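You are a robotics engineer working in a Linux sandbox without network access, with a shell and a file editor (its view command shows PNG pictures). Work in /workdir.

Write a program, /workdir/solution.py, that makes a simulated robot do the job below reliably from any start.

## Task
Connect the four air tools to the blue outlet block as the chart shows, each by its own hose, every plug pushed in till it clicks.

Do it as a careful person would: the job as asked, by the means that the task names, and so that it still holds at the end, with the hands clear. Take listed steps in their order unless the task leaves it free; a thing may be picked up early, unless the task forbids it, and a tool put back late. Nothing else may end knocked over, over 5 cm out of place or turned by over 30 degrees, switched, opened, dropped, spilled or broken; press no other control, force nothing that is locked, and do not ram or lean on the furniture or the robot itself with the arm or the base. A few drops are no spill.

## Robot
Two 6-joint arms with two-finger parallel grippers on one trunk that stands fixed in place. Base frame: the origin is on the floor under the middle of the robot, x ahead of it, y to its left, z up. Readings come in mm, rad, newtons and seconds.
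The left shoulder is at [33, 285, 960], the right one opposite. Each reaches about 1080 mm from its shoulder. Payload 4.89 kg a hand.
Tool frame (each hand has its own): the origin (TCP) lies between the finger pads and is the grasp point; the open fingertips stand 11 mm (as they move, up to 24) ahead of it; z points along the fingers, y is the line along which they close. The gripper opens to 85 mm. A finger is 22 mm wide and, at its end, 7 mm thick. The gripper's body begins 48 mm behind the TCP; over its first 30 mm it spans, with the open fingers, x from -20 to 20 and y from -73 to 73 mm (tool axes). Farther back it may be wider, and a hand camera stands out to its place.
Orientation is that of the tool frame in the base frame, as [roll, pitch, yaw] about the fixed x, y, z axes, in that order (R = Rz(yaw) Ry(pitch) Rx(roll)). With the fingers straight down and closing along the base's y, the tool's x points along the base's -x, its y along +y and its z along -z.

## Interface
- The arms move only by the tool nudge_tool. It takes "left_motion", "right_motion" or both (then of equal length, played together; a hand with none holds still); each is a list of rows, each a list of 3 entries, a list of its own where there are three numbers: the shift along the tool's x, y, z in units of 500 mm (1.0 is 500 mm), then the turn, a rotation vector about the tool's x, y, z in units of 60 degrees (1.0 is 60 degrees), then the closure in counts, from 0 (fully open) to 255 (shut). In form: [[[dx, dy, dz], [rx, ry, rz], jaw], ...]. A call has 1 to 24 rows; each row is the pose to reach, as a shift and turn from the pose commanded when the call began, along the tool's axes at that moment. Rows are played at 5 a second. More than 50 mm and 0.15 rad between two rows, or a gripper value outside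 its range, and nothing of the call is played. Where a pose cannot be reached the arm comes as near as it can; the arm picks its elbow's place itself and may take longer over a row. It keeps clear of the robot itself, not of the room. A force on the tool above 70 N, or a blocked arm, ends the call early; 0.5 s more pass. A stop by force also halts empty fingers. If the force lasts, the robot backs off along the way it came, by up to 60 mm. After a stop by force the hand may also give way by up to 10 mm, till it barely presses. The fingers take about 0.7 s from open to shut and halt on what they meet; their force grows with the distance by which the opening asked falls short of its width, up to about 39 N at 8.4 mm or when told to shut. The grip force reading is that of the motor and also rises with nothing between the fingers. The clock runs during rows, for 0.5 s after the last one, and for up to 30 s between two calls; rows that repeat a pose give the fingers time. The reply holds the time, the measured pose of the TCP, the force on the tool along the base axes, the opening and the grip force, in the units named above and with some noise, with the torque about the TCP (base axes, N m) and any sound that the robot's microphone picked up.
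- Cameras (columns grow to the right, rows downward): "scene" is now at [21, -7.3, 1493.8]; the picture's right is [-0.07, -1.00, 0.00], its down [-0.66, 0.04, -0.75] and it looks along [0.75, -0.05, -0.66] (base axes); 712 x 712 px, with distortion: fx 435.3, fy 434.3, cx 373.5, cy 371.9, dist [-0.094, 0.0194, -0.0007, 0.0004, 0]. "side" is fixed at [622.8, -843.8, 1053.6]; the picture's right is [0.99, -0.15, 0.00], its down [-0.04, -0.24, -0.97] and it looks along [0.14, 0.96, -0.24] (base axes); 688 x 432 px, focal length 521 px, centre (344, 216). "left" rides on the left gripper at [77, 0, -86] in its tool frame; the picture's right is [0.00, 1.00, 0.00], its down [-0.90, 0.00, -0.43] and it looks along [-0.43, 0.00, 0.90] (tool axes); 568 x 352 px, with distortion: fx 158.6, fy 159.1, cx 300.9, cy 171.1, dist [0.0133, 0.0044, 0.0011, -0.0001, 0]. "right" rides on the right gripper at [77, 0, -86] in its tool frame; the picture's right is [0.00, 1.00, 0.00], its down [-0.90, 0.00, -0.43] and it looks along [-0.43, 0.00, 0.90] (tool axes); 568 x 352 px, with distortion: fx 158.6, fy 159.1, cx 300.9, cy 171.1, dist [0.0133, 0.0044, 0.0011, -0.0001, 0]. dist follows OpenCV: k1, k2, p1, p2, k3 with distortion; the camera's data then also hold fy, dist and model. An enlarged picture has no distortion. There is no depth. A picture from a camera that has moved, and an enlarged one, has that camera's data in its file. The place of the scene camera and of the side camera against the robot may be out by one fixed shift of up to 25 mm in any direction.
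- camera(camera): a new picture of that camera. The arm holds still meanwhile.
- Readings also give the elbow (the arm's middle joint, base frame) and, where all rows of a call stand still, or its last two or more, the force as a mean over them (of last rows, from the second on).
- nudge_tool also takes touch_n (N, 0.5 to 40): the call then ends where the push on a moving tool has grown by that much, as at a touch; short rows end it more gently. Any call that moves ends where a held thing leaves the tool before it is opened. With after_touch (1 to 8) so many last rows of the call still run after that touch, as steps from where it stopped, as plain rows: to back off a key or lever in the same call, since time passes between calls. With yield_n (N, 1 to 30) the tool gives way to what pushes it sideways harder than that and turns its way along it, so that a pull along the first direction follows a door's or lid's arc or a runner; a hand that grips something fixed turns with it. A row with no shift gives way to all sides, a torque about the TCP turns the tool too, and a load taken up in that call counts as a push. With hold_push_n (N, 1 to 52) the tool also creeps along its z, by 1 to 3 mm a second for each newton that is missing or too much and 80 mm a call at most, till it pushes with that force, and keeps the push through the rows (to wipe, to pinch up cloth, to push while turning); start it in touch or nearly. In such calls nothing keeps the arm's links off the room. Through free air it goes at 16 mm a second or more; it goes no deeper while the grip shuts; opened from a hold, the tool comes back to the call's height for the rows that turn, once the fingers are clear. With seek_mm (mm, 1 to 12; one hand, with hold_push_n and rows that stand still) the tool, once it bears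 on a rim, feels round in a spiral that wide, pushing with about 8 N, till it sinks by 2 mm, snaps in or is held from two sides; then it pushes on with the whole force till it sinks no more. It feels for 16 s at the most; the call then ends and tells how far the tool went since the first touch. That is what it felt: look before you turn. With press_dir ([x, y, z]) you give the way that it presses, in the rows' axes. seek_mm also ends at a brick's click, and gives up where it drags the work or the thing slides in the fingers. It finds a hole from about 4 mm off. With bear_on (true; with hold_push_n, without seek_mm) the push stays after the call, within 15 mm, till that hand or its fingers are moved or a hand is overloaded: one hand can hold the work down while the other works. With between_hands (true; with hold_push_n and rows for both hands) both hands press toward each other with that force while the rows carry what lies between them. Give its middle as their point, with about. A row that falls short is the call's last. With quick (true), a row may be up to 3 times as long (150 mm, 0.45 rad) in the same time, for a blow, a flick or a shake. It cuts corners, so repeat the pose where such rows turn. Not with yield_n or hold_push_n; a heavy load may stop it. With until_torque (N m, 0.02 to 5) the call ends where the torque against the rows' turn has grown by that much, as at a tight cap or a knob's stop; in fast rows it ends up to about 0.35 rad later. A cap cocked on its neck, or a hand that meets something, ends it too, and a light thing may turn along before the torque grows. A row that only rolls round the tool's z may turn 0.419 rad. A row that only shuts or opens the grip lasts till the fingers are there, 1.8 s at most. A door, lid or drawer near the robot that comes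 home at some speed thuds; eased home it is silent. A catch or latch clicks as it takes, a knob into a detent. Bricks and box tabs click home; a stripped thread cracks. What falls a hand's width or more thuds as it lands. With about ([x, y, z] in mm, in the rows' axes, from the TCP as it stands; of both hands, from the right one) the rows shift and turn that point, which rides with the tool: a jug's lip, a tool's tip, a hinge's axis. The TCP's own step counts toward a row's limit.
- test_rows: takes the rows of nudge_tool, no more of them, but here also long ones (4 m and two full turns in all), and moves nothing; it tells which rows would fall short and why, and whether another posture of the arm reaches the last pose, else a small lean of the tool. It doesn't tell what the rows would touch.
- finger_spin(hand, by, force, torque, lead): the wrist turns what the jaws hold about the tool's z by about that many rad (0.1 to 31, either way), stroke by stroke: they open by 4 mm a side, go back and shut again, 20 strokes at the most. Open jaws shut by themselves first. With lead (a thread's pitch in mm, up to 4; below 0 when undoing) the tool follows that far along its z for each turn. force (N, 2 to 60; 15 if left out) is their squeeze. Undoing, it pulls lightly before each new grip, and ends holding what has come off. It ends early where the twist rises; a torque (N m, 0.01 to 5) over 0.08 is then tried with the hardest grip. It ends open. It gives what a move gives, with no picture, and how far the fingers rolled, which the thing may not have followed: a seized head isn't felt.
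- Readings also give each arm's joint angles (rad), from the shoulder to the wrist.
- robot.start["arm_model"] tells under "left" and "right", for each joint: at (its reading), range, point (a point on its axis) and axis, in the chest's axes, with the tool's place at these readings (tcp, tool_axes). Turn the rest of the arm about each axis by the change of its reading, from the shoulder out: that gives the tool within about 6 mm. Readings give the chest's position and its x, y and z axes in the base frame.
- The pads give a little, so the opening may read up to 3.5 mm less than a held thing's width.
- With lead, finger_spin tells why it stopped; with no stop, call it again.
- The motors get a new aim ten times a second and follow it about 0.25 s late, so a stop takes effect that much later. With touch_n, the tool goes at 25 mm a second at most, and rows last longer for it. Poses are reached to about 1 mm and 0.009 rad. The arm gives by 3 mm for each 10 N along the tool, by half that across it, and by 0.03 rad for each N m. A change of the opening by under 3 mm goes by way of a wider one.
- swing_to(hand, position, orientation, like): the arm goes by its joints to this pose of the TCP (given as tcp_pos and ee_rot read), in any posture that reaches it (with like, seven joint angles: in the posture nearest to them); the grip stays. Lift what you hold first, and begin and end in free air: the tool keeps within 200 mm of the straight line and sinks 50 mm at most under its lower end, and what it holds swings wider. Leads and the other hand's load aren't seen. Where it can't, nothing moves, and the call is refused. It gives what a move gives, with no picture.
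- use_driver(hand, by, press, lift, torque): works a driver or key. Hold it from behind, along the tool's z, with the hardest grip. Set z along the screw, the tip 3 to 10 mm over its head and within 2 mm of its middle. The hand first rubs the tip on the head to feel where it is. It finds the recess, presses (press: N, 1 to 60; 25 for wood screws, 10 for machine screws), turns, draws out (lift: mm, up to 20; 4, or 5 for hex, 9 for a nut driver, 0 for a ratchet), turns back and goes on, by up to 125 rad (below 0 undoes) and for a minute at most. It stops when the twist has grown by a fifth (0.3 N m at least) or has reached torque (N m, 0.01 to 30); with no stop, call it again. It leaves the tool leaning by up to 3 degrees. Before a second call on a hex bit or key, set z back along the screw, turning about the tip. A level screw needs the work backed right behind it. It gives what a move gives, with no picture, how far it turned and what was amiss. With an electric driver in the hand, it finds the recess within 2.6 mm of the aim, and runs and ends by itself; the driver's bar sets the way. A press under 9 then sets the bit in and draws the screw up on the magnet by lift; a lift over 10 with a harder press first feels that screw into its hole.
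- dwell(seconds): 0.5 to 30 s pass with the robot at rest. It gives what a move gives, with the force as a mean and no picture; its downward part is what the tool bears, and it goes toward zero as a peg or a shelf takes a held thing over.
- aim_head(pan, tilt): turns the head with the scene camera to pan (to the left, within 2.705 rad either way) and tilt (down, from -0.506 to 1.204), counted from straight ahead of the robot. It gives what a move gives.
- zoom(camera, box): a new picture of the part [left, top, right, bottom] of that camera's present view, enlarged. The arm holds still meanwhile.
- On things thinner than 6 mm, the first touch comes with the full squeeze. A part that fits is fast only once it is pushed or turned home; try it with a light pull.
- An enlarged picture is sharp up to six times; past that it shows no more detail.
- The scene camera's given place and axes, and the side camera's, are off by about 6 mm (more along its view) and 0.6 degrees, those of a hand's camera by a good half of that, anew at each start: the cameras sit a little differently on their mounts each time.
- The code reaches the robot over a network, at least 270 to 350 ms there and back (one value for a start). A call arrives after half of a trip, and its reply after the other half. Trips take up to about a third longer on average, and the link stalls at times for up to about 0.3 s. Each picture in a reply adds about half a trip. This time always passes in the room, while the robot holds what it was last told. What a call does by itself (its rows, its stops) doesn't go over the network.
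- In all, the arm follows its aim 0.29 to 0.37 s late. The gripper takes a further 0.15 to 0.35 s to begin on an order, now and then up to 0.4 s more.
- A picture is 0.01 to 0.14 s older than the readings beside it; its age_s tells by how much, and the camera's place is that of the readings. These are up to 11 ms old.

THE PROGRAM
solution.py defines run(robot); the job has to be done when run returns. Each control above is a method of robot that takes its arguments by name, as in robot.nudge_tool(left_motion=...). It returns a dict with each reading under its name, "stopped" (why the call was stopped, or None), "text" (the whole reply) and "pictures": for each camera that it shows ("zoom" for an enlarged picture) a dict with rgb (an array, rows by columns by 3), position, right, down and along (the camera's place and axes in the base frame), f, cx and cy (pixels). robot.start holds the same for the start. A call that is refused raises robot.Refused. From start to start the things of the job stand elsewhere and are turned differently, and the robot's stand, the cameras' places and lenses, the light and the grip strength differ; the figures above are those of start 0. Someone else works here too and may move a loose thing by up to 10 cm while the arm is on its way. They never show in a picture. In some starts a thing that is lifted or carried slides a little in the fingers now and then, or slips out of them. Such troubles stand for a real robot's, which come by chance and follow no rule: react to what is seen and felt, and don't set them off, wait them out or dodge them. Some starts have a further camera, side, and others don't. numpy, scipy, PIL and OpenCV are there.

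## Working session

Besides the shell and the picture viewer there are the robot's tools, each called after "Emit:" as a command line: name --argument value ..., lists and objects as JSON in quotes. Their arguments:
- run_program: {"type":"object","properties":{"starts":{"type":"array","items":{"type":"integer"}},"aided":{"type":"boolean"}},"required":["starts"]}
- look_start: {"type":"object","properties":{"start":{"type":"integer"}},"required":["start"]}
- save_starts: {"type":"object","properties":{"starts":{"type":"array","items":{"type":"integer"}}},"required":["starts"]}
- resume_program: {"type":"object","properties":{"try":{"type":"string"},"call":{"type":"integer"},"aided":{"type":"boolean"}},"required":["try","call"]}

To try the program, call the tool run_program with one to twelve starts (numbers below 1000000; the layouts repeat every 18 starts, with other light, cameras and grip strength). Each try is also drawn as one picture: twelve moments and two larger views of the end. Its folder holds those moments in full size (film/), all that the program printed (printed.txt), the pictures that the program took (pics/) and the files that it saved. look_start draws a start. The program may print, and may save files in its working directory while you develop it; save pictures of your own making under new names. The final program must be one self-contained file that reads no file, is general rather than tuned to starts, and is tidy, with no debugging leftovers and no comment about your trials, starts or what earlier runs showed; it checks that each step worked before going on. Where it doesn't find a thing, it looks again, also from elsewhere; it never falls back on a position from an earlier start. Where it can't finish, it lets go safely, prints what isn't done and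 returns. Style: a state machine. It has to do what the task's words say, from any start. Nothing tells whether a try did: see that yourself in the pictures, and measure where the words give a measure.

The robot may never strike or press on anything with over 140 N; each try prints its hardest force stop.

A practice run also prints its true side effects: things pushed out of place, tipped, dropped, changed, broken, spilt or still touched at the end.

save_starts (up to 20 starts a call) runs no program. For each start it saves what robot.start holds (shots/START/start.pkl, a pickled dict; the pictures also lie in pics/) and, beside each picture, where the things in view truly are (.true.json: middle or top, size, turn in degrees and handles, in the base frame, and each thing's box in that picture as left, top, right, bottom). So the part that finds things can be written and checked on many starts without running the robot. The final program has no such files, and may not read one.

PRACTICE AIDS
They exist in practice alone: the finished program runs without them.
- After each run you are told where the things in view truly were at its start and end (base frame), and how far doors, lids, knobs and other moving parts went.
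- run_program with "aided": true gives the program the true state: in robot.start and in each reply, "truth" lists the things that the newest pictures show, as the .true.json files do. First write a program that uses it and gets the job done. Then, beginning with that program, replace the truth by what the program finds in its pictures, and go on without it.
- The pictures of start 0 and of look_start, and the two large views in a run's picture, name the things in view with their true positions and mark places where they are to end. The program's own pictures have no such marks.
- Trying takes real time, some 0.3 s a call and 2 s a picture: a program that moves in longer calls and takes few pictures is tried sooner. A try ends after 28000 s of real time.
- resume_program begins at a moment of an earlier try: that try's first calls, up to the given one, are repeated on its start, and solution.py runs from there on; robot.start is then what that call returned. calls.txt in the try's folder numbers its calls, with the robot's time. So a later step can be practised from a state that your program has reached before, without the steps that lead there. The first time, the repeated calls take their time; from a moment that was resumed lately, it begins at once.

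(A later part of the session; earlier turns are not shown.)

```bash
cd /workdir && cat src/10_head.py src/55_plan.py
```

```text
"""Connect four air tools to the outlet block, each by its own hose, as the chart shows.

The program is a state machine (class Job).  It finds the row of couplers, reads the
chart and the labels, and calibrates the hand cameras on the couplers' holes.  Then it
repeats: survey the hoses, pick one plug, carry it, push it in till it snaps, try it
with a light pull.  A plug that the fingers cannot get at is first drawn to a free place.

Lengths are in mm, angles in rad, forces in N, all in the base frame unless said otherwise.
"""
import functools
import itertools
import math
from collections import Counter, defaultdict
from dataclasses import dataclass, replace

import cv2
import numpy as np
from scipy.optimize import least_squares
from scipy.spatial import cKDTree
from scipy.spatial.transform import Rotation

UP = np.array([0.0, 0.0, 1.0])
SIDE = {"left": 1, "right": -1}
HUE = {"red": 1.0, "yellow": 56.0, "green": 141.0, "blue": 225.0}
VIVID = {"red": 0.42, "yellow": 0.5, "green": 0.32, "blue": 0.43}
BRASS_HUE = 42.0

# The row of couplers: their places along it, from left to right, and their size.
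COUPLER_OFFSETS = np.array([225.5, 160.5, 75.0, 25.0, -25.0, -75.0, -160.5, -225.5])
OUTLETS, TOOLS = [2, 3, 4, 5], [0, 1, 6, 7]
COUPLER_HEIGHT, HOLE_WIDTH = 44.0, 8.0
# The part of the bench that things may lie on: how far it goes before the holes, and to either side.
BENCH_FRONT, BENCH_SIDE = 235.0, 430.0
# Where loose plugs are sought: how far ahead of the holes, how high over the bench, and at which pitches.
ON_BENCH = np.arange(-BENCH_FRONT - 10, 110, 3.0), [7, 14, 23, 34], [0.0]
OVER_EDGE = np.arange(-BENCH_FRONT - 110, -BENCH_FRONT, 4.0), np.arange(-280, 15, 5.0), [-0.5, -0.9, -1.3]

# A hose and its plugs.  A plug's centre is where its coloured boot meets its hexagon.
HOSE_LENGTH, HOSE_RADIUS = 440.0, 3.0
PLUG_RADIUS, NOSE_AHEAD, SHOULDER_AHEAD = 7.0, 22.0, 12.0
CONE_BEHIND, BOOT_BEHIND = 13.0, 21.0
TRACE_STEP = 8.0
# How far a hose's free plug can lie from the spot before the coupler that it is in.
TAUT_CHORD = 405.0

# The gripper: its openings, and its half widths (the gap aside) at some heights over the tips.
TIP_AHEAD = 24.0
FULL_GAP, CATCH_GAP, WIDE_GAP, PLUG_GAP, HOSE_GAP = 85.0, 45.0, 30.0, 21.0, 14.0
PROFILE_HEIGHT = [0.0, 7.0, 8.0, 38.0, 44.0, 50.0, 82.0]
PROFILE_X = [11.0, 11.0, 11.0, 11.0, 16.0, 17.0, 21.0]
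PROFILE_Y = [7.0, 7.0, 13.5, 13.5, 26.5, 35.0, 61.0]
# Grips on a plug, the best first: how far behind its centre, the hand's lean (degrees), and how far
# the fingertips stay short of the bench.  Only the firm ones will do for pushing it in.
FIRM_GRIPS = [(7, 0, 0), (7, 15, 0), (7, -15, 0), (12, 0, 0), (7, 0, 3.5), (12, 15, 0), (12, -15, 0), (12, 0, 3.5)]
LIGHT_GRIPS = [(behind, lean, short)
               for lean, short in ((0, 0), (15, 0), (-15, 0), (0, 3.5), (0, 7), (22, 0), (-22, 0),
                                   (15, 3.5), (-15, 3.5), (30, 0), (-30, 0))
               for behind in (0, 7, 14, -7)]
# How far ahead of a covered plug's grip the open fingers may come down, to slide to it from there; the best first.
LANDINGS = sorted(range(-72, 73, 4), key=lambda ahead: max(-ahead, 1.3 * ahead))

# The arms: a wrist's links, the longest useful stretch of upper arm and forearm, and N per mm of give.
WRIST_BEHIND, WRIST_ASIDE, WRIST_LINK = 242.0, 134.0, 100.0
STRETCH, ROLL_LIMIT, STIFFNESS = 796.0, 2.85, 3.3
TILTS = np.radians([0.0, 6.0, 12.0])

# Heights over the bench for a carried plug, an empty hand, and the underside of a plug that is let go.
CARRY_HEIGHT, TRAVEL_HEIGHT, RELEASE_HEIGHT = 72.0, 125.0, 3.0
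# A nose's distance from its hole before the push.
STAND_OFF = 14.0
# The pull at which a hose counts as caught; it is well below what draws a plug out of its coupler.
SNAG_PULL = 6.0
# The pull on an open hand that shows a hose still clinging to a finger.
CLINGING_PULL = 2.5
# The sharpest bend (rad per mm, see Planner.kink) that a connected hose is drawn into.
SHARPEST_KINK = 0.026
# The measure of hooking (see Planner.hooking) from which on a plug is first drawn out from under the other hoses.
TRAPPED = 1.1


def heading_vector(yaw, pitch=0.0):
    """Unit vectors of these headings and rises."""
    yaw, pitch = np.broadcast_arrays(yaw, pitch)
    return np.stack([np.cos(yaw) * np.cos(pitch), np.sin(yaw) * np.cos(pitch), np.sin(pitch)], -1)


def corners(*spans):
    """The corners of a box, as one array for each coordinate."""
    return np.array(list(itertools.product(*spans)), float).T


def unit(vector):
    return vector / (np.linalg.norm(vector, axis=-1, keepdims=True) + 1e-12)


def wrap(angle, middle=0.0):
    """The same angle, within half a turn of middle."""
    return (angle - middle + math.pi) % (2 * math.pi) - math.pi + middle


# ---------------------------------------------------------------------------------------
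# Poses and grips
# ---------------------------------------------------------------------------------------

@dataclass
class Pose:
    """A place of the TCP.  The hand faces along yaw, its camera behind; its tips are tilted ahead and lean left."""

    tcp: np.ndarray
    yaw: float = 0.0
    tilt: float = 0.0
    lean: float = 0.0

    def axes(self):
        """The tool's x, y and z axes, as rows."""
        return Rotation.from_euler("ZXY", [self.yaw, self.lean, math.pi - self.tilt]).as_matrix().T

    @property
    def angles(self):
        return np.array([self.yaw, self.tilt, self.lean])

    def shifted(self, shift):
        return replace(self, tcp=self.tcp + shift)

    def ahead(self, distance):
        return self.shifted(distance * heading_vector(self.yaw))

    def at_height(self, z):
        return self.shifted((z - self.tcp[2]) * UP)

    def backed(self, distance):
        return self.shifted(-distance * self.axes[2])

    def toward(self, other, part):
        return Pose(self.tcp + part * (other.tcp - self.tcp), *(self.angles + part * (other.angles - self.angles)))


@dataclass
class Hold:
    """How a plug or hose sits in a hand: its place in the tool frame, and the tilt at which it is level.

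    Its nose points the way that the hand faces if sense is 1, and the other way if it is -1.
    """

    hand: str
    place: np.ndarray
    tilt: float
    sense: int = 1

    @classmethod
    def deepest(cls, hand, radius, ahead=0.0, tilt=0.0, lean=0.0):
        """The hold in which the shut fingers just reach what a thing of this radius lies on."""
        depth = TIP_AHEAD - (radius - (radius + PROFILE_Y[0]) * abs(math.sin(lean))) / math.cos(lean)
        offset = [ahead + depth * math.sin(tilt), 0.0, -depth * math.cos(tilt) - PROFILE_X[0] * math.sin(tilt)]
        return cls(hand, Pose(np.zeros(3), 0.0, tilt).axes @ offset, tilt)

    def pose_for(self, point, yaw, pitch=0.0, lean=0.0):
        """The hand's pose that has the held thing at this point."""
        yaw = wrap(yaw + math.acos(self.sense), -0.25 * SIDE[self.hand])
        pose = Pose(point, yaw, self.tilt + self.sense * pitch, lean)
        return pose.shifted(-self.place @ pose.axes)

    def plug_at(self, pose):
        centre = pose.tcp + self.place @ pose.axes
        return Plug(centre, pose.yaw + math.acos(self.sense), self.sense * (pose.tilt - self.tilt))


@dataclass
class Task:
    """A grip, come to with the fingers open by gap, for the sake of a hose's first plug and its coupler.

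    A firm grip takes the plug to the coupler, a light one to a free place.  With a path, the hose is drawn along that.
    With a landing, the fingers come down that far ahead of the grip and slide to it.
    """

    hose: Hose
    coupler: int
    hold: Hold
    grip: Pose
    gap: float
    firm: bool = False
    path: list = None
    landing: float = 0.0

    @property
    def on_plug(self):
        return self.gap > HOSE_GAP

    @property
    def in_mouth(self):
        """Whether the plug's nose is in the coupler already."""
        return self.hose.seats[0] is not None

    @property
    def hanging(self):
        """Whether the plug is caught where it hangs."""
        return self.hold.sense < 0


def balls(points, radius):
    return np.column_stack([points, np.full(len(points), radius)])


def hose_balls(hose, skip=range(0)):
    """A hose and its plugs as balls (x, y, z, radius), but for some numbers along its line."""
    line = np.repeat(hose.line, 2, axis=0)
    line = (line[1:] + line[:-1]) / 2
    parts = [balls(line[[k // 2 not in skip for k in range(len(line))]], HOSE_RADIUS)]
    parts += [balls(plug.points(), PLUG_RADIUS + 0.5)
              for plug, index in zip(hose.plugs, (0, len(hose.line) - 1)) if plug.seen and index not in skip]
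    return np.vstack(parts)


def clearance(pose, gap, obstacles):
    """The room between these balls and a gripper that comes along its fingers to this pose."""
    local, radius = (obstacles[:, :3] - pose.tcp) @ pose.axes.T, obstacles[:, 3]
    height = TIP_AHEAD - local[:, 2]
    x = np.abs(local[:, 0]) - np.interp(height, PROFILE_HEIGHT, PROFILE_X)
    y = np.abs(local[:, 1]) - np.interp(height, PROFILE_HEIGHT, PROFILE_Y) - gap / 2
    return (np.maximum(np.hypot(np.maximum(x, 0), np.maximum(y, 0)), -height) - radius).min(initial=100.0)


def within(obstacles, point, distance):
    return obstacles[np.linalg.norm(obstacles[:, :2] - point[:2], axis=1) < distance]


def settled(plug, bench):
    """The plug, put right by what it rests on if it is low: it lies flat on the bench, or has its nose on it."""
    height = plug.centre[2] - bench
    if height < 15 and plug.pitch < -0.15:
        return replace(plug, pitch=-math.asin((max(height, PLUG_RADIUS) - HOLE_WIDTH / 2) / NOSE_AHEAD))
    if height < PLUG_RADIUS + 2.5:
        return replace(plug, centre=np.r_[plug.centre[:2], bench + PLUG_RADIUS], pitch=0.0)
    return plug


def dragged(line, shifts):
    """For each shift of a line's last point, where the line then lies (seen from above).  Its last part is stiff."""
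    points = np.repeat(line[None, :, :2], len(shifts), axis=0)
    stiff = max(len(line) - 11, 0)
    for _ in range(12):
        points[:, stiff:] += shifts[:, None, :2] / 12
        for k in range(stiff - 1, -1, -1):
            points[:, k] = points[:, k + 1] + math.dist(*line[k:k + 2, :2]) * unit(points[:, k] - points[:, k + 1])
    return points


# ---------------------------------------------------------------------------------------
# Planning
# ---------------------------------------------------------------------------------------

class Planner:
    """Chooses what to do next with the hoses as they were last seen."""

    def __init__(self, row, shoulders, connections, hoses):
        self.row, self.shoulders, self.connections, self.hoses = row, shoulders, connections, hoses
        self.solid = balls(row.solid(), 3.0)

    def reaches(self, hand, pose):
        along = pose.axes[2]
        wrist = pose.tcp - WRIST_BEHIND * along - self.shoulders[hand]
        swing = math.atan2(wrist[1], wrist[0]) + SIDE[hand] * math.asin(WRIST_ASIDE / math.hypot(*wrist[:2]))
        outward = heading_vector(swing)
        arm = wrist - WRIST_LINK * unit(np.cross(along, heading_vector(swing + math.pi / 2)))
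        return math.hypot(arm @ outward, arm[2]) < STRETCH and abs(pose.yaw - swing) < ROLL_LIMIT

    def others(self, hose):
        return [other for other in self.hoses if other.colour != hose.colour]

    def rigid(self, hose):
        """What doesn't give way to the fingers: the fixtures, and the plugs in them but for this hose's first."""
        plugs = [plug for other in self.hoses for plug, seat in zip(other.plugs, other.seats)
                 if seat is not None and plug is not hose.plugs[0]]
        return np.vstack([self.solid, *(balls(plug.points() - back * plug.axis, PLUG_RADIUS + 1)
                                        for plug in plugs for back in (0, 16))])

    def limp(self, hose, skip):
        """What does give way: all the hoses, but for a stretch of this one."""
        return np.vstack([hose_balls(hose, skip), *map(hose_balls, self.others(hose))])

    def coupler_for(self, hose):
        """The coupler for a hose's first plug: the one it is in, the one still free, or the one on its side."""
        couplers = self.connections[hose.colour]
        if hose.seats[0] is not None:
            return hose.seats[0]
        if hose.seats[1] is not None:
            return next(k for k in couplers if k != hose.seats[1])
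        first, last = self.row.local(hose.line[[0, -1]])[:, 1]
        return couplers[0] if first > last else couplers[1]

    def hooking(self, hose, places, others):
        """How badly a hose hooks round connected ones that it runs under, if its first plug starts at these places."""
        ahead, left, _ = self.row.local(places).T
        goal, far = self.row.offsets[self.coupler_for(hose)], self.row.local(hose.line[-1])[1]
        legs = [self.row.offsets[seat] for other in others for seat in other.seats if seat is not None]
        trouble = sum(np.interp(abs(goal - leg), [0, 100, 150, 190, 250], [0.0, 0.35, 0.7, 1.3, 1.6])
                      * ((left - leg) * (goal - leg) < 0) * ((left - leg) * (far - leg) < 0) for leg in legs)
        return trouble * np.interp(ahead, [-160, -115], [0.55, 1.0]) * (1.0 if hose.seats[1] is None else 1.2)

    def trapped(self, hose):
        return self.hooking(hose, hose.line[0], self.others(hose)) >= TRAPPED

    # Getting hold of a plug ------------------------------------------------------------

    def reaching_holds(self, plug, behind, lean=0.0, coupler=None):
        """The holds and poses in which one hand reaches this plug and that coupler, the handiest first."""
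        left = plug.centre[1] + self.row.holes[coupler][1] if coupler is not None else plug.centre[1]
        for tilt, hand in itertools.product(TILTS, sorted(SIDE, key=lambda hand: -SIDE[hand] * left)):
            hold = Hold.deepest(hand, PLUG_RADIUS, behind, tilt, lean)
            poses = [hold.pose_for(plug.centre, plug.yaw, plug.pitch, lean)]
            if coupler is not None:
                poses.append(hold.pose_for(self.row.holes[coupler], self.row.yaw))
            if all(self.reaches(hand, pose) and self.reaches(hand, pose.backed(70)) for pose in poses):
                yield hold, poses[0]

    def plug_task(self, hose, plug, rigid, limp, kinds=(True, False)):
        """The best task that gets the fingers at a hose's first plug, lying like this among these things; or None."""
        coupler = self.coupler_for(hose)
        rigid, limp = within(rigid, plug.centre, 130), within(limp, plug.centre, 90)
        for firm in kinds:
            for behind, lean, short in FIRM_GRIPS if firm else LIGHT_GRIPS:
                lean = math.radians(lean)
                upright = Hold.deepest("left", PLUG_RADIUS, behind, 0.0, lean)
                grip = upright.pose_for(plug.centre, plug.yaw, plug.pitch, lean)
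                if clearance(grip.backed(short), PLUG_GAP, limp) > 0.5:
                    for hold, grip in self.reaching_holds(plug, behind, lean, coupler if firm else None):
< truncated lines 328-388 >
...backed(20), replace(grip.backed(50).at_height(z), tilt=0.0)]
        way, rigid = [grip], self.rigid(task.hose)
        cover = np.vstack([rigid, self.limp(task.hose, range(20))])
        cover = cKDTree(cover[cover[:, 2] > task.hold.plug_at(grip).centre[2] + 4, :2])
        for _ in range(0 if task.landing > 0 else 7):
            nose = task.hold.plug_at(way[-1]).points()[4:] + 7 * heading_vector(grip.yaw)
            back = way[-1].ahead(-8)
            if cover.query(nose[:, :2])[0].min() > 9 or clearance(back, 2 * PLUG_RADIUS, rigid) < 2:
                break
            way.append(back)
        lifted = way[-1].backed(max(z - grip.tcp[2], 10.0))
        ahead = max(self.row.local(task.hold.plug_at(lifted).centre)[0] + 50, 0.0) * self.row.axes[0]
        return [*(pose.shifted(1.5 * UP) for pose in way[1:]), lifted, lifted.shifted(-ahead).at_height(z)]

    # Making room -------------------------------------------------------------------------

    def freedom(self, hose, places):
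        """How good these places are for a hose's first plug to lie at."""
        limp = self.limp(hose, range(len(hose.line) - 25))
        to_limp, to_rigid = (cKDTree(things[:, :2]).query(places[:, :2])[0] for things in (limp, self.rigid(hose)))
        return (1.5 * np.minimum(to_limp, 35) + 0.7 * np.minimum(to_rigid, 60)
                - np.maximum(self.row.local(places)[:, 0] + 20, 0)
                + np.interp(self.row.inset(places), [-500, 40, 70, 100], [-1300, 40, 70, 80]))

    def tether(self, hose, index, points):
        """How much hose is to spare when its point of this number is at these points and its far plug stays."""
        far = max(len(hose.line) - 6, 0)
        return 0.92 * TRACE_STEP * (far - index) - np.linalg.norm(points - hose.line[far], axis=-1)

    def kink(self, hose, index, points):
        """How sharply a hose must bend from its far plug to its point of this number, shifted to these points."""
        far = len(hose.line) - 4
        chords, length = (points - hose.line[far])[..., :2], TRACE_STEP * (far - index)
        ways = unit(np.array([hose.line[index - 1] - hose.line[index + 1], -hose.plugs[1].axis])[:, :2])
        return (np.arccos(unit(chords) @ ways.T).sum(-1) + 4 - 4 * np.linalg.norm(chords, axis=-1) / length) / length

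    def laying_path(self, task, start, effort):
        """The poses that lay a task's plug, carried at this pose, at a free place where it can be gripped well.

        Slack makes a hose spring back.  How far afield the place is varies with the effort so far.
        """
        row, hose, hold = self.row, task.hose, task.hold
        seated, held = hose.seats[1] is not None, hold.plug_at(start).centre
        places = row.point(*corners(np.arange(-170, -29, 10), np.arange(-380, 381, 10)), PLUG_RADIUS)
        ways = unit((places - (hose.line[-20:][0] if seated else hose.line[-1])) * [1, 1, 0])
        spare = self.tether(hose, 0, places)
        slackened = np.maximum(spare - self.tether(hose, 0, hose.line[0]), 0)
        to_go, then_to_go = (np.linalg.norm((places - at)[:, :2], axis=1) for at in (held, row.holes[task.coupler]))
        merit = (self.freedom(hose, places) - 0.08 * (2 - effort // 3 % 3) * to_go - 0.06 * then_to_go
                 - 0.1 * np.abs(spare) - seated * (0.3 * slackened + 1000 * (spare < 0)))
        rigid, limp, spots = self.rigid(hose), self.limp(hose, range(len(hose.line) - 25)), []
        for index in np.argsort(-merit):
            plug = Plug(places[index], math.atan2(ways[index, 1], ways[index, 0]))
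            spot = hold.pose_for(plug.centre, plug.yaw)
            if (len(spots) < 60 and abs(spot.yaw - start.yaw) < math.pi and self.reaches(hold.hand, spot)
                    and clearance(spot, PLUG_GAP + 4, rigid) > 1):
                spots.append(spot)
                if self.plug_task(hose, plug, rigid, limp, (True,)):
                    break
        else:
            spot = spots[0] if spots else task.grip
        return [spot.at_height(start.tcp[2]), spot.shifted(RELEASE_HEIGHT * UP)]

    def hose_grips(self, hose):
        """Where the fingers get at a hose, from its first plug on: the number along its line, and the task's grip."""
        rigid, coupler, index = self.rigid(hose), self.coupler_for(hose), 4
        while index < len(hose.line) - (12 if hose.seats[1] is not None else 5):
            way = unit(hose.line[index - 1] - hose.line[index + 1])
            point = hose.line[index] - UP * np.clip(hose.line[index, 2] - self.row.bench - HOSE_RADIUS, 0, 3)
            limp = self.limp(hose, range(index - 6, index + 7))
            hands = sorted(SIDE, key=lambda hand: -SIDE[hand] * point[1])
            for hand, turn in itertools.product(hands, (0.0, math.pi)):
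                hold = Hold.deepest(hand, HOSE_RADIUS)
                grip = hold.pose_for(point, math.atan2(way[1], way[0]) + turn)
                if (abs(way[2]) < 0.75 and self.row.inset(point) > 5 and self.reaches(hand, grip.backed(30))
                        and clearance(grip, HOSE_GAP, limp) > 1.5 and clearance(grip, HOSE_GAP, rigid) > 2):
                    yield index, Task(hose, coupler, hold, grip, HOSE_GAP)
                    index += 1 + index // 4
                    break
            index += 1
        if hose.seats[1] is None and (task := self.taking_task(hose.from_end(1))):
            yield len(hose.line) - 1, replace(task, hose=hose, coupler=coupler, firm=False)

    def drawings(self, index, task, eagerness):
        """Some good ways to draw a hose, gripped at this number, low over the bench to free its plug: (merit, task).

        Each mm that the plug moves adds eagerness to the merit.
        """
        row, hose, grip = self.row, task.hose, task.grip
        shifts = corners(*[np.arange(-210, 211, 15)] * 2, (0,)).T
        hangs = row.inset(hose.line[0]) < 0
        lines = hose.line[:3, :2] + shifts[:, None, :2] if hangs else dragged(hose.line[:index + 1], shifts)
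        places = np.column_stack([lines[:, 0], np.full(len(lines), row.bench + PLUG_RADIUS)])
        lengths, moved = np.linalg.norm(shifts, axis=1), np.linalg.norm((places - hose.line[0])[:, :2], axis=1)
        pushed = unit(shifts) @ unit(hose.line[index - 2] - hose.line[index])
        others = self.limp(hose, range(len(hose.line)))
        swept = grip.tcp[:2] + shifts[:, None, :2] * np.linspace(0, 1, 16)[:, None]
        met = cKDTree(others[others[:, 2] > row.bench + 16, :2]).query(swept)[0] < 16
        hooked = np.maximum(*(self.hooking(hose, at, self.others(hose)) for at in (places, hose.line[index])))
        merit = (self.freedom(hose, places) + eagerness * moved - 80 * hooked
                 - 0.2 * lengths - 0.05 * TRACE_STEP * min(index, 30)
                 - 0.5 * np.where(met.any(1), lengths * (1 - met.argmax(1) / 16), 0.0))
        useful = ((moved > 28) & ((pushed < 0.1) | (index < 10))
                  & (row.inset(grip.tcp + shifts) > 50)
                  & (row.local(grip.tcp + shifts)[:, 0] < max(row.local(grip.tcp)[0], -20) + 1))
        if hose.seats[1] is None:
            merit -= np.maximum(55 - row.inset(hose.line[-1] + shifts), 0)
        else:
            points = hose.line[index], hose.line[index] + shifts
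            spare_now, spare = (self.tether(hose, index, at) for at in points)
            kink_now, kink = (self.kink(hose, index, at) for at in points)
            merit -= (1.0 if hangs else 0.2) * np.maximum(spare - spare_now, 0)
            useful &= (spare > 0) & (kink < max(kink_now, SHARPEST_KINK))
        rigid, limp = within(self.rigid(hose), grip.tcp, 350), self.limp(hose, range(max(index, 20)))
        for k in np.flatnonzero(useful)[np.argsort(-merit[useful])[:10]]:
            crest = others[cKDTree(swept[k]).query(others[:, :2])[0] < 18, 2].max(initial=row.bench + 10)
            path = [grip.shifted(part * shifts[k]).at_height(max(crest + 8 + TIP_AHEAD, grip.tcp[2] + 5))
                    for part in np.linspace(0, 1, 6)]
            spot = path[-1].at_height(row.bench + TIP_AHEAD)
            if (self.reaches(task.hold.hand, path[-1].backed(20)) and clearance(spot, WIDE_GAP, rigid) > 1
                    and all(clearance(pose, task.gap, rigid) > 1 for pose in path)):
                way = lines[k, 0] - lines[k, 2]
                after = self.plug_task(hose, Plug(places[k], math.atan2(way[1], way[0])), self.rigid(hose), limp)
                yield (merit[k] + (40 + 25 * after.firm if after and hooked[k] < TRAPPED else 0),
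                       replace(task, path=[path[0], path[-1], spot]))

    def drawing_task(self, hose, effort):
        """A task that draws a hose till its first plug lies free, or None.  It varies with the effort so far."""
        choices = [max(self.drawings(index, task, 0.3 * (effort // 2 % 4)), key=lambda choice: choice[0], default=None)
                   for index, task in self.hose_grips(hose)]
        choices = sorted(filter(None, choices), key=lambda choice: -choice[0])[:3]
        return choices[effort // 5 % len(choices)][1] if choices else None

    def freeing_task(self, hose, effort, repeats):
        """By turns, a task that takes a hose's covered first plug all the same, and one that draws it free; or None."""
        shoving = None if self.trapped(hose) else self.shoving_task(hose)
        if shoving and (effort % 2 == 0 or (shoving.firm and not repeats)):
            return shoving
        return self.drawing_task(hose, effort) or shoving

    # The order of the work ---------------------------------------------------------------

    def foreseen(self, hose):
        """Roughly how a hose will lie once its first plug is connected."""
        row, coupler, far = self.row, self.coupler_for(hose), hose.plugs[1]
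        near = row.point(-SHOULDER_AHEAD, row.offsets[coupler], COUPLER_HEIGHT)
        if hose.seats[1] is None:
            slack = TAUT_CHORD - math.dist(far.centre[:2], row.point(-60, row.offsets[coupler], 0)[:2])
            outward = unit((hose.line[-1] - hose.line[-20:][0]) * [1, 1, 0])
            far = replace(far, centre=far.centre + min(slack, 0.42 * slack) * outward)
        bulges, t = np.arange(0, 400, 10)[:, None, None] * row.axes[0], np.linspace(0, 1, 60)[:, None]
        bends = near - bulges, (near if hose.seats[1] is None else far.centre) - bulges
        lines = (1 - t) ** 3 * near + 3 * (1 - t) * t * ((1 - t) * bends[0] + t * bends[1]) + t ** 3 * far.centre
        line = lines[np.abs(np.linalg.norm(np.diff(lines, axis=1), axis=2).sum(1) - HOSE_LENGTH - 30).argmin()]
        far = replace(far, yaw=math.atan2(*(line[-1] - line[-2])[1::-1]))
        return Hose(hose.colour, line, [Plug(near, row.yaw), far], [coupler, hose.seats[1]])

    def hindrance(self, hose, other):
        """How much trouble another hose makes when a hose's first plug is to be connected."""
        apart = np.linalg.norm((other.line - hose.line[0])[:, :2], axis=1).min()
        return np.interp(apart, [10, 50], [1.0, 0.0]) + self.hooking(hose, hose.line[0], [other])

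    def upset(self, hose, other):
        """How risky it is to lift a hose's first plug with regard to another hose that may lie on top of it."""
        apart, nearest = cKDTree(hose.line[:, :2]).query(other.line[:, :2])
        loose = [plug.centre for plug, seat in zip(other.plugs, other.seats) if seat is None]
        if not loose or not np.any((apart < 7) & (other.line[:, 2] > hose.line[nearest, 2] + 2)):
            return 0.0
        return len(loose) * np.interp(self.row.inset(np.array(loose)).min(), [45, 110], [0.9, 0.1])

    def outlook(self, ends):
        """For each of these loose ends, the least trouble that the rest of the job makes if it is connected first."""
        @functools.cache
        def lying(coupler, done):
            """The hose that belongs to this coupler, that end first, once those of its couplers are done."""
            hose = ends[coupler]
            if not done:
                return hose
            if coupler not in done:
                return self.foreseen(hose.from_end(1)).from_end(1)
            return self.foreseen(lying(coupler, done - {coupler}))

        @functools.cache
        def own_trouble(coupler, done):
            hose, inset = lying(coupler, done), self.row.inset(lying(coupler, done | {coupler}).line).min()
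            trouble = np.interp(inset, [-10, 30], [0.4, 0.0])
            if done:
                task = self.plug_task(hose, settled(hose.plugs[0], self.row.bench), self.solid, self.solid[:0])
                trouble += 0.6 if task is None else 0.3 * (not task.firm)
            return trouble

        @functools.cache
        def pair_trouble(coupler, done, other, other_done):
            pair = lying(coupler, done), lying(other, other_done)
            return self.hindrance(*pair) + (0.0 if done or other_done else self.upset(*pair))

        @functools.cache
        def trouble(coupler, done):
            def of(k):
                return done.intersection(self.connections[ends[k].colour])

            rest = [k for k in loose if k not in done and k != coupler]
            others = {ends[k].colour: k for k in ends if ends[k].colour != ends[coupler].colour}.values()
            waiting = [self.row.inset(lying(k, of(k)).line[0]) for k in rest]
            return (own_trouble(coupler, of(coupler)) + np.interp(waiting, [10, 25, 50], [2.0, 0.3, 0.0]).sum()
                    + sum(pair_trouble(coupler, of(coupler), k, of(k)) for k in others)
                    + 0.95 * min((trouble(k, done | {coupler}) for k in rest), default=0.0))

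        loose = [k for k in ends if ends[k].seats[0] is None]
        return {k: trouble(k, frozenset()) for k in loose}

    def next_task(self, clicked, efforts, tried):
        """The best task, or None.  Each coupler's plug has had so many tasks, and was tried at these places."""
        ends = {self.coupler_for(hose): hose for whole in self.hoses for hose in (whole, whole.from_end(1))}
        tasks = {k: self.taking_task(hose) for k, hose in ends.items() if k not in clicked}
        for task in tasks.values():
            if task and task.in_mouth:
                return task
        for k in tasks:
            if efforts[k] < 2 and self.cornered(ends[k]) and (task := tasks[k] or self.drawing_task(ends[k], 0)):
                return task
        repeats = {k: sum(math.dist(place, ends[k].line[0]) < 25 for place in tried[k]) for k in tasks}
        ready = {k: task for k, task in tasks.items() if task and repeats[k] < 2 and not self.trapped(ends[k])}
        costs = {k: cost + 0.4 * max(efforts[k] - 2, 0) + (0.2 * (not ready[k].firm) if k in ready else 0.6)
                 for k, cost in self.outlook(ends).items()}
        for k in sorted(costs, key=costs.get):
            if task := ready.get(k) or self.freeing_task(ends[k], efforts[k], repeats[k]) or tasks[k]:
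                return task
        return None
```

```bash
cd /workdir && cat src/70_job.py
```

```text
# ---------------------------------------------------------------------------------------
# The job
# ---------------------------------------------------------------------------------------

class Job:
    """The state machine.  Each state is a method that returns the next state, or None at the end."""

    MOST_TASKS = 60

    # Where a camera looks at the couplers from: how far to its side it aims, the hand's yaw and tilt,
    # the camera's distance and rise (degrees), and half the width that it takes in.
    CALIBRATION_VIEWS = [(130, 0, 35, 270, 38, 150), (170, 45, 20, 200, 50, 90),
                         (170, 0, 0, 180, 60, 110), (170, -45, 20, 200, 50, 90)]
    # Where a camera looks at the bench from, and at what hangs before it: a place in the row's frame, and a tilt.
    SURVEY_VIEWS = [(-150, 195, 300, 0), (-330, 300, 260, 25)]
    FRONT_VIEWS = [(-420, 300, 130, 25), (-420, 100, 130, 25)]
    # How these places change when a look is repeated.
    OTHER_PLACES = [(0, 0, 0), (-30, 45, 30), (20, -20, 70), (-60, 10, 110)]

    def __init__(self, robot):
        self.body = Body(robot)
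        self.row = self.connections = self.planner = None
        self.task = self.target = self.tare = None
        self.calibrated, self.views = False, []
        self.clicked, self.seat_gaps = set(), {}
        self.looks, self.efforts, self.tried = Counter(), Counter(), defaultdict(list)

    def run(self):
        state = self.find_row
        while state:
            try:
                state = state()
            except self.body.robot.Refused as refusal:
                print("Refused:", refusal)
                state = None if state == self.finish else self.finish

    def again(self, state, most):
        """The same state once more, or the end if it has had that many looks."""
        self.looks[state.__name__] += 1
        return state if self.looks[state.__name__] < most else self.finish

    # Finding things ----------------------------------------------------------------------

    def find_row(self):
        """Find the outlet block with the head's camera, and from it the row of couplers."""
        body, look = self.body, self.looks["find_row"]
        body.move({hand: [self.parked(hand)] for hand in SIDE})
        if look:
            body.call("aim_head", pan=[0.0, 0.3, -0.3][look % 3], tilt=[0.72, 0.55, 0.9][look // 3])
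        for box in block_candidates(body.look("scene")):
            view = body.zoom("scene", box + [-8, -14, 8, 8])
            self.row = row_from_outlets(view)
            if self.row:
                return self.read_chart
        return self.again(self.find_row, 9)

    def read_chart(self):
        """Read the chart and the labels: with the head's camera, and failing that with the hands'."""
        body, row, look = self.body, self.row, self.looks["read_chart"]
        if look >= 2 and not self.calibrated:
            return self.calibrate
        labels = {}
        for group in (TOOLS[:2], OUTLETS, TOOLS[2:]):
            left = row.offsets[group]
            camera = self.viewpoint(look, row.point(-90, left.mean(), 230), 15)
            view = body.zoom_on(camera, row.point(*corners((0, 80), (left.max() + 50, left.min() - 50), (30, 80))))
            labels.update(dict.fromkeys(group, view))
        camera = self.viewpoint(look, row.point(-220, 120 * (-1) ** look, 260), 50)
        half = 330 + 60 * (look % 2)
        chart = body.zoom_on(camera, row.point(*corners((120, 300), (-half, half), (30, 260))))
        self.connections = read_connections(chart.upright(), labels, row)
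        if self.connections is None:
            return self.again(self.read_chart, 6)
        print("Couplers for each hose, counted from the left:", self.connections)
        return self.survey if self.calibrated else self.calibrate

    def viewpoint(self, look, eye, tilt):
        """The head's camera for the first two looks; after that a hand's, brought to this eye point."""
        if look < 2:
            return "scene"
        hand = "left" if eye[1] > 0 else "right"
        self.travel(hand, self.body.camera_pose(hand, eye + 20 * (look - 2) * UP, self.row.yaw, math.radians(tilt)))
        return hand

    def calibrate(self):
        """Fit the row and the hand cameras' mounts to the holes, seen from several sides."""
        body, row = self.body, self.row
        change = self.OTHER_PLACES[self.looks["calibrate"]]
        for left, yaw, tilt, distance, rise, half in self.CALIBRATION_VIEWS:
            poses = {}
            for hand, side in SIDE.items():
                heading = row.yaw + side * math.radians(yaw)
                eye = (row.point(change[0], side * (left + abs(change[1])), COUPLER_HEIGHT)
                       - distance * heading_vector(heading, -math.radians(rise)))
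                poses[hand] = [body.camera_pose(hand, eye, heading, math.radians(tilt))]
            body.move(poses, rest=2)
            for hand, side in SIDE.items():
                box = corners((-15, 15), (side * left - half, side * left + half), (25, 60))
                self.views.append((hand, body.zoom_on(hand, row.point(*box))))
        sightings = match_holes(row, self.views)
        for tolerance in (3.0, 0.8, 0.8):
            if min(sum(sighting[0] == hand for sighting in sightings) for hand in SIDE) < 7:
                return self.again(self.calibrate, 3)
            fitted, mounts, errors = adjust(row, sightings)
            sightings = list(itertools.compress(sightings, errors < tolerance))
        self.row, self.calibrated = fitted, True
        body.mount.update(mounts)
        return self.survey if self.connections else self.read_chart

    def survey(self):
        """Look at all the hoses from four places; when looking again, from other places and before the bench too."""
        row = self.row
        sights = self.sights(self.SURVEY_VIEWS, (-240, 20), (0,))
        front = self.sights(self.FRONT_VIEWS, (-310, -200), (-250, 20)) if self.looks["survey"] else []
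        hoses = [find_hose(sights, front, row, colour, couplers) for colour, couplers in self.connections.items()]
        self.planner = Planner(row, self.body.shoulders, self.connections, [hose for hose in hoses if hose])
        return self.choose

    def sights(self, views, ahead_span, height_span):
        """What each hand's camera sees of its side of the bench, within these spans, from these places."""
        body, row, sights = self.body, self.row, []
        for *place, tilt in views:
            ahead, left, height = np.add(place, self.OTHER_PLACES[self.looks["survey"] % len(self.OTHER_PLACES)])
            eyes = {hand: row.point(ahead, side * max(left, 135), height) for hand, side in SIDE.items()}
            body.move({hand: [body.camera_pose(hand, eye, row.yaw, math.radians(tilt))] for hand, eye in eyes.items()},
                      rest=1, gaps=dict.fromkeys(SIDE, FULL_GAP))
            for hand, side in SIDE.items():
                box = corners(ahead_span, (-side * 50, side * 470), height_span)
                sights.append(Sight(body.zoom_on(hand, row.point(*box))))
        return sights

    def choose(self):
        """Pick the next task.  Where a hose wasn't seen whole, look from elsewhere first."""
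        if sum(hose.whole for hose in self.planner.hoses) < len(self.connections) and self.looks["survey"] == 0:
            return self.again(self.survey, 5)
        self.clicked = self.still_seated()
        if len(self.clicked) == len(COUPLER_OFFSETS) or sum(self.efforts.values()) == self.MOST_TASKS:
            return self.finish
        self.task = self.planner.next_task(self.clicked, self.efforts, self.tried)
        if self.task is None:
            return self.again(self.survey, 5)
        self.looks["survey"] = 0
        self.efforts[self.task.coupler] += 1
        self.tried[self.task.coupler].append(self.task.hose.line[0])
        return self.approach

    def still_seated(self):
        """The couplers whose clicked plugs are seen as deep in them as at first; the last check is the strictest."""
        leeway = 0.8 if len(self.clicked) == len(COUPLER_OFFSETS) else 1.2
        gaps = {seat: -SHOULDER_AHEAD - self.row.local(plug.centre)[0]
                for hose in self.planner.hoses for seat, plug in zip(hose.seats, hose.plugs)}
        return {k for k in self.clicked.intersection(gaps)
                if gaps[k] < self.seat_gaps.setdefault(k, min(gaps[k], 1.8)) + leeway}

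    # Handling a plug ---------------------------------------------------------------------

    def approach(self):
        """Hover over the plug or hose, and see that it still lies there."""
        body, task, row = self.body, self.task, self.row
        hand, colour = task.hold.hand, task.hose.colour
        if not self.travel(hand, task.grip.backed(55), task.gap):
            return self.fail("the hand met something on its way")
        self.target = expected = task.hold.plug_at(task.grip)
        sight = Sight(body.zoom_round(hand, expected.centre, 42))
        if not task.on_plug:
            across = expected.centre + np.outer(np.arange(-3, 4), task.grip.axes[1])
            there = sight.view.sample(sight.share[colour], across).max() > 0.5
            return self.descend if there else self.fail("it isn't where it was")
        known = task.hose.plugs[0]
        guess, leeway = (known, 12) if task.hanging else (expected, 6)
        floor = min(row.bench, guess.centre[2] - PLUG_RADIUS)
        plug = fit_plug([sight], colour, guess, [3.0, 2.5, 0.5, 0.12, 0.02], floor)
        if plug.quality < min(0.3, 0.6 * known.quality) or math.dist(plug.centre, expected.centre) > leeway:
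            return self.fail("the plug isn't where it was")
        if not task.in_mouth and not task.hanging:
            self.target = replace(expected, centre=np.r_[plug.centre[:2], expected.centre[2]], yaw=plug.yaw)
            task.grip = task.hold.pose_for(self.target.centre, plug.yaw, expected.pitch, task.grip.lean)
        return self.descend

    def descend(self):
        """Go down till the fingertips feel the bench or what lies on it."""
        body, task = self.body, self.task
        hand, spot, along = task.hold.hand, task.grip.ahead(task.landing), task.grip.axes[2]
        self.tare = body.force(hand)
        body.take_over(hand)
        body.move({hand: [spot.backed(55 if task.landing else 30), spot.backed(-2.5)]}, step=5.0, touch_n=8.0)
        body.take_over(hand)
        short = (spot.tcp - body.aim[hand].tcp) @ along - (task.gap / 2 - PLUG_RADIUS) * abs(math.tan(spot.lean))
        if short > (7.0 if task.on_plug else 2.8):
            return self.fail("the fingers landed on something")
        short += max(body.push_along(hand, along, self.tare), 0.0) / STIFFNESS
        body.move({hand: [spot.backed(short + 0.5 * (short > 3))]}, rest=1)
        return self.slide if task.landing else self.take

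    def slide(self):
        """Slide the open fingers from their landing to the plug.  If they stop short, the grip is only a light one."""
        body, task = self.body, self.task
        hand = task.hold.hand
        body.move({hand: [body.aim[hand].backed(1.5)]})
        task.firm &= body.move({hand: [body.aim[hand].ahead(-task.landing)]}, step=4.0, touch_n=SNAG_PULL)
        body.move({hand: [body.aim[hand].backed(-1.5)]})
        return self.take

    def take(self):
        """Close the fingers, and see that they hold the right thing."""
        body, task = self.body, self.task
        hand = task.hold.hand
        body.move({hand: [body.aim[hand]]}, rest=2, gaps={hand: 0.0})
        if not self.holding():
            return self.fail("the fingers didn't close on it alone")
        tcp, axes = body.measured(hand)
        task.hold = replace(task.hold, place=axes @ (self.target.centre + 0.7 * UP - tcp) * [1, 0, 1])
        if task.path or task.in_mouth:
            return self.push if task.in_mouth else self.lay_down
        deep = TIP_AHEAD - task.hold.place[2] > 2.5 or self.efforts[task.coupler] > 2
        return self.carry if task.firm and deep else self.set_aside

    def holding(self):
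        low, high = (11.0, 17.5) if self.task.on_plug else (1.5, 7.5)
        return low < self.body.gap(self.task.hold.hand) < high

    def set_aside(self):
        """Lift a plug that is only lightly held, to lay it where it can be gripped well."""
        task = self.task
        way = self.planner.way_out(task, self.body.aim[task.hold.hand], self.above_hole().tcp[2])
        task.path = [*way, *self.planner.laying_path(task, way[-1], self.efforts[task.coupler])]
        return self.lay_down

    def before_hole(self, distance):
        """The pose that has the held plug's nose this far in front of its hole."""
        centre = self.row.holes[self.task.coupler] - (NOSE_AHEAD + distance) * self.row.axes[0]
        return self.task.hold.pose_for(centre + 0.3 * UP, self.row.yaw)

    def above_hole(self):
        return self.before_hole(STAND_OFF + 4).shifted((CARRY_HEIGHT - COUPLER_HEIGHT) * UP)

    def carry(self):
        """Lift the plug and bring it in front of its coupler."""
        body, task = self.body, self.task
        above, goal = self.above_hole(), self.before_hole(STAND_OFF)
        grip = body.aim[task.hold.hand]
        way_out = self.planner.way_out(task, grip, above.tcp[2])
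        arrived = self.haul([*way_out, above, above.toward(goal, 0.7), goal])
        if not self.holding():
            return self.fail("the plug slipped out")
        if arrived:
            return self.line_up
        self.report("it is caught on something")
        self.tried[task.coupler].append(task.hose.line[0])
        body.move({task.hold.hand: [way_out[-1], way_out[-2]]}, step=20.0)
        self.set_down(grip)
        return self.withdraw

    def haul(self, path):
        """Take what the hand holds along a path; a hose that may be caught, only till it pulls.  True if there."""
        body, task = self.body, self.task
        if task.hose.seats[1] is None and task.on_plug and not task.path and not task.landing:
            return body.move({task.hold.hand: path}, step=20.0, rest=2)
        body.move({task.hold.hand: [body.aim[task.hold.hand].backed(3)]})
        return body.move({task.hold.hand: path}, step=20.0, rest=2, touch_n=SNAG_PULL)

    def line_up(self):
        """See how the plug sits in the fingers, and set its nose before the hole."""
        body, task = self.body, self.task
        hand = task.hold.hand
        pose = body.pose(hand)
        expected = task.hold.plug_at(pose)
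        sight = Sight(body.zoom_round(hand, expected.centre, 32), dim=0.1)
        plug = fit_plug([sight], task.hose.colour, expected, [2.0, 0.7, 0.3, 0.02, 0.02], self.row.bench)
        if not plug.seen or math.dist(plug.centre, expected.centre) > 5:
            return self.put_back("the plug has shifted in the fingers")
        task.hold = replace(task.hold, place=pose.axes @ ((plug.centre + expected.centre) / 2 - pose.tcp))
        self.tare = body.force(hand)
        return self.push if body.settle(hand, self.before_hole(5)) else self.put_back("the coupler is out of reach")

    def depth(self):
        """How far the nose is in its hole, if the plug hasn't slid in the fingers."""
        return (self.body.measured(self.task.hold.hand)[0] - self.before_hole(0).tcp) @ self.row.axes[0]

    def advance(self, distance, line):
        """Push on by one step along the line through this point, giving way a little sideways.  Returns the push."""
        body, hand, way = self.body, self.task.hold.hand, self.row.axes[0]
        give = 0.25 * (body.force(hand) - self.tare) + 0.6 * (line - body.measured(hand)[0])
        give = np.clip(give - (give @ way) * way, -2.0, 2.0)
        body.move({hand: [body.aim[hand].shifted(distance * way + give)]}, step=3.0, rest=2)
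        return body.push_along(hand, way, self.tare)

    def push(self):
        """Push the plug in till it snaps and meets its stop; if it bears on the rim instead, feel for the hole."""
        body, task = self.body, self.task
        hand, line, body.sounds = task.hold.hand, self.before_hole(0).tcp, ""
        latched = task.in_mouth and task.coupler in self.seat_gaps
        entered, sought, deepest, hardest = task.in_mouth, False, 16.0, 26.0
        push = self.advance(max(-self.depth(), 2.0), line)
        for _ in range(18):
            if not self.holding():
                return self.fail("the plug slipped out")
            if "snap" in body.sounds:
                deepest, hardest = min(deepest, self.depth() + 2.5), min(hardest, max(push + 3, 17.0))
            if push > hardest or self.depth() > deepest:
                break
            entered = entered or (self.depth() > 3.5 and push < 14)
            if push > 11 and self.depth() < 2 and not entered:
                if sought:
                    break
                body.move({hand: [body.aim[hand]]}, rest=2, hold_push_n=10.0, seek_mm=6.0,
                          press_dir=(body.aim_axes[hand] @ self.row.axes[0]).tolist())
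                body.take_over(hand)
                sought, line = True, body.aim[hand].tcp
            push = self.advance(2.2, line)
        if latched:
            self.seat_gaps[task.coupler] += 0.2
        if latched or "snap" in body.sounds:
            return self.try_pull
        if not entered or (task.in_mouth and self.efforts[task.coupler] % 2 == 0):
            return self.put_back("the plug doesn't go in")
        body.ease(hand, self.row.axes[0], self.tare, 5.0)
        return self.fail("the plug didn't snap in")

    def try_pull(self):
        """Pull lightly on the plug; if it stays in, let it go."""
        body, hand, way = self.body, self.task.hold.hand, self.row.axes[0]
        body.ease(hand, way, self.tare, 5.0)
        held = body.ease(hand, way, self.tare, -1.8)
        if not held or "pop" in body.sounds:
            return self.fail("the plug doesn't hold") if self.depth() > 3 else self.put_back("the plug came out again")
        self.clicked.add(self.task.coupler)
        print(f"The {self.task.hose.colour} hose has clicked into coupler {self.task.coupler}.")
        return self.withdraw

    def put_back(self, why):
        """Draw the held plug back from the coupler, to lay it down and take it afresh."""
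        body, task = self.body, self.task
        self.report(why)
        body.move({task.hold.hand: [self.before_hole(STAND_OFF + 4)]}, step=6.0)
        above = self.above_hole()
        task.path = [above, *self.planner.laying_path(task, above, self.efforts[task.coupler])]
        return self.lay_down

    def lay_down(self):
        """Carry what the hand holds along the task's path and set it down; a little way back if a hose is taut."""
        body, task = self.body, self.task
        hand, (*way, spot) = task.hold.hand, task.path
        start = body.aim[hand]
        if not self.haul(way) or np.linalg.norm(body.force(hand) - self.tare) > 0.6 * SNAG_PULL:
            stop = body.aim[hand]
            back = min(30.0, math.dist(start.tcp, stop.tcp)) * unit(start.tcp - stop.tcp)
            spot = stop.shifted(back).at_height(spot.tcp[2])
        self.set_down(spot)
        return self.withdraw

    def set_down(self, spot):
        self.body.move({self.task.hold.hand: [spot]}, step=5.0, touch_n=6.0)

    def report(self, setback):
        print(f"The {self.task.hose.colour} hose: {setback}.")

    def fail(self, why):
        self.report(why)
        return self.withdraw

    def withdraw(self):
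        """Let go and lift the hand clear.  If the hose clings to a finger, give way to it till it drops off."""
        body, hand = self.body, self.task.hold.hand
        self.let_go()
        for _ in range(0 if self.task.on_plug or self.tare is None else 4):
            pull = body.force(hand) - self.tare
            if np.linalg.norm(pull) < CLINGING_PULL:
                break
            body.move({hand: [body.aim[hand].shifted(25 * unit(pull * [1, 1, 0]))]}, rest=3, gaps={hand: FULL_GAP})
        return self.survey

    def finish(self):
        """Take the hands away, and say what is left undone."""
        if self.task:
            self.let_go()
        self.body.move({hand: [self.parked(hand)] for hand in SIDE}, gaps=dict.fromkeys(SIDE, FULL_GAP))
        if self.planner is None:
            print("Nothing is connected: the couplers or the chart could not be made out.")
        for colour, couplers in (self.connections or {}).items():
            missing = sorted(set(couplers) - self.clicked)
            print(f"The {colour} hose " + (f"is NOT in couplers {missing}." if missing else "is connected."))

    # Moves that several states share -----------------------------------------------------

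    def parked(self, hand):
        return Pose(self.body.shoulders[hand] + [500.0, 40.0 * SIDE[hand], 130.0])

    def travel(self, hand, goal, gap=FULL_GAP):
        """Bring an empty hand to a pose from above, while the other one makes room."""
        other = next(name for name in SIDE if name != hand)
        if self.body.astray(hand, 5.0):
            self.body.take_over(hand)
        above = goal.at_height(max(goal.tcp[2], self.row.bench + TRAVEL_HEIGHT))
        above = replace(above, tilt=min(goal.tilt, 0.5))
        return self.body.move({hand: [above, goal], other: [self.parked(other)]}, rest=1, gaps={hand: gap})

    def let_go(self):
        """Open the fingers, off a hose as far as there is room, and lift the hand."""
        body, task = self.body, self.task
        hand, lifted = task.hold.hand, body.aim[task.hold.hand].backed(30)
        shut = body.gap_asked[hand] == 0
        gap = max(task.gap, body.gap(hand) + 8) if task.on_plug else self.planner.widest_gap(task.hose, body.aim[hand])
        clear = lifted.at_height(max(lifted.tcp[2], self.row.bench + TRAVEL_HEIGHT))
        wait, rest = (5, 0) if task.on_plug else (8, 2)
        body.move({hand: [lifted, clear]}, step=25.0, wait=wait * shut, rest=rest, gaps={hand: gap} if shut else None)


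def run(robot):
    Job(robot).run()
```

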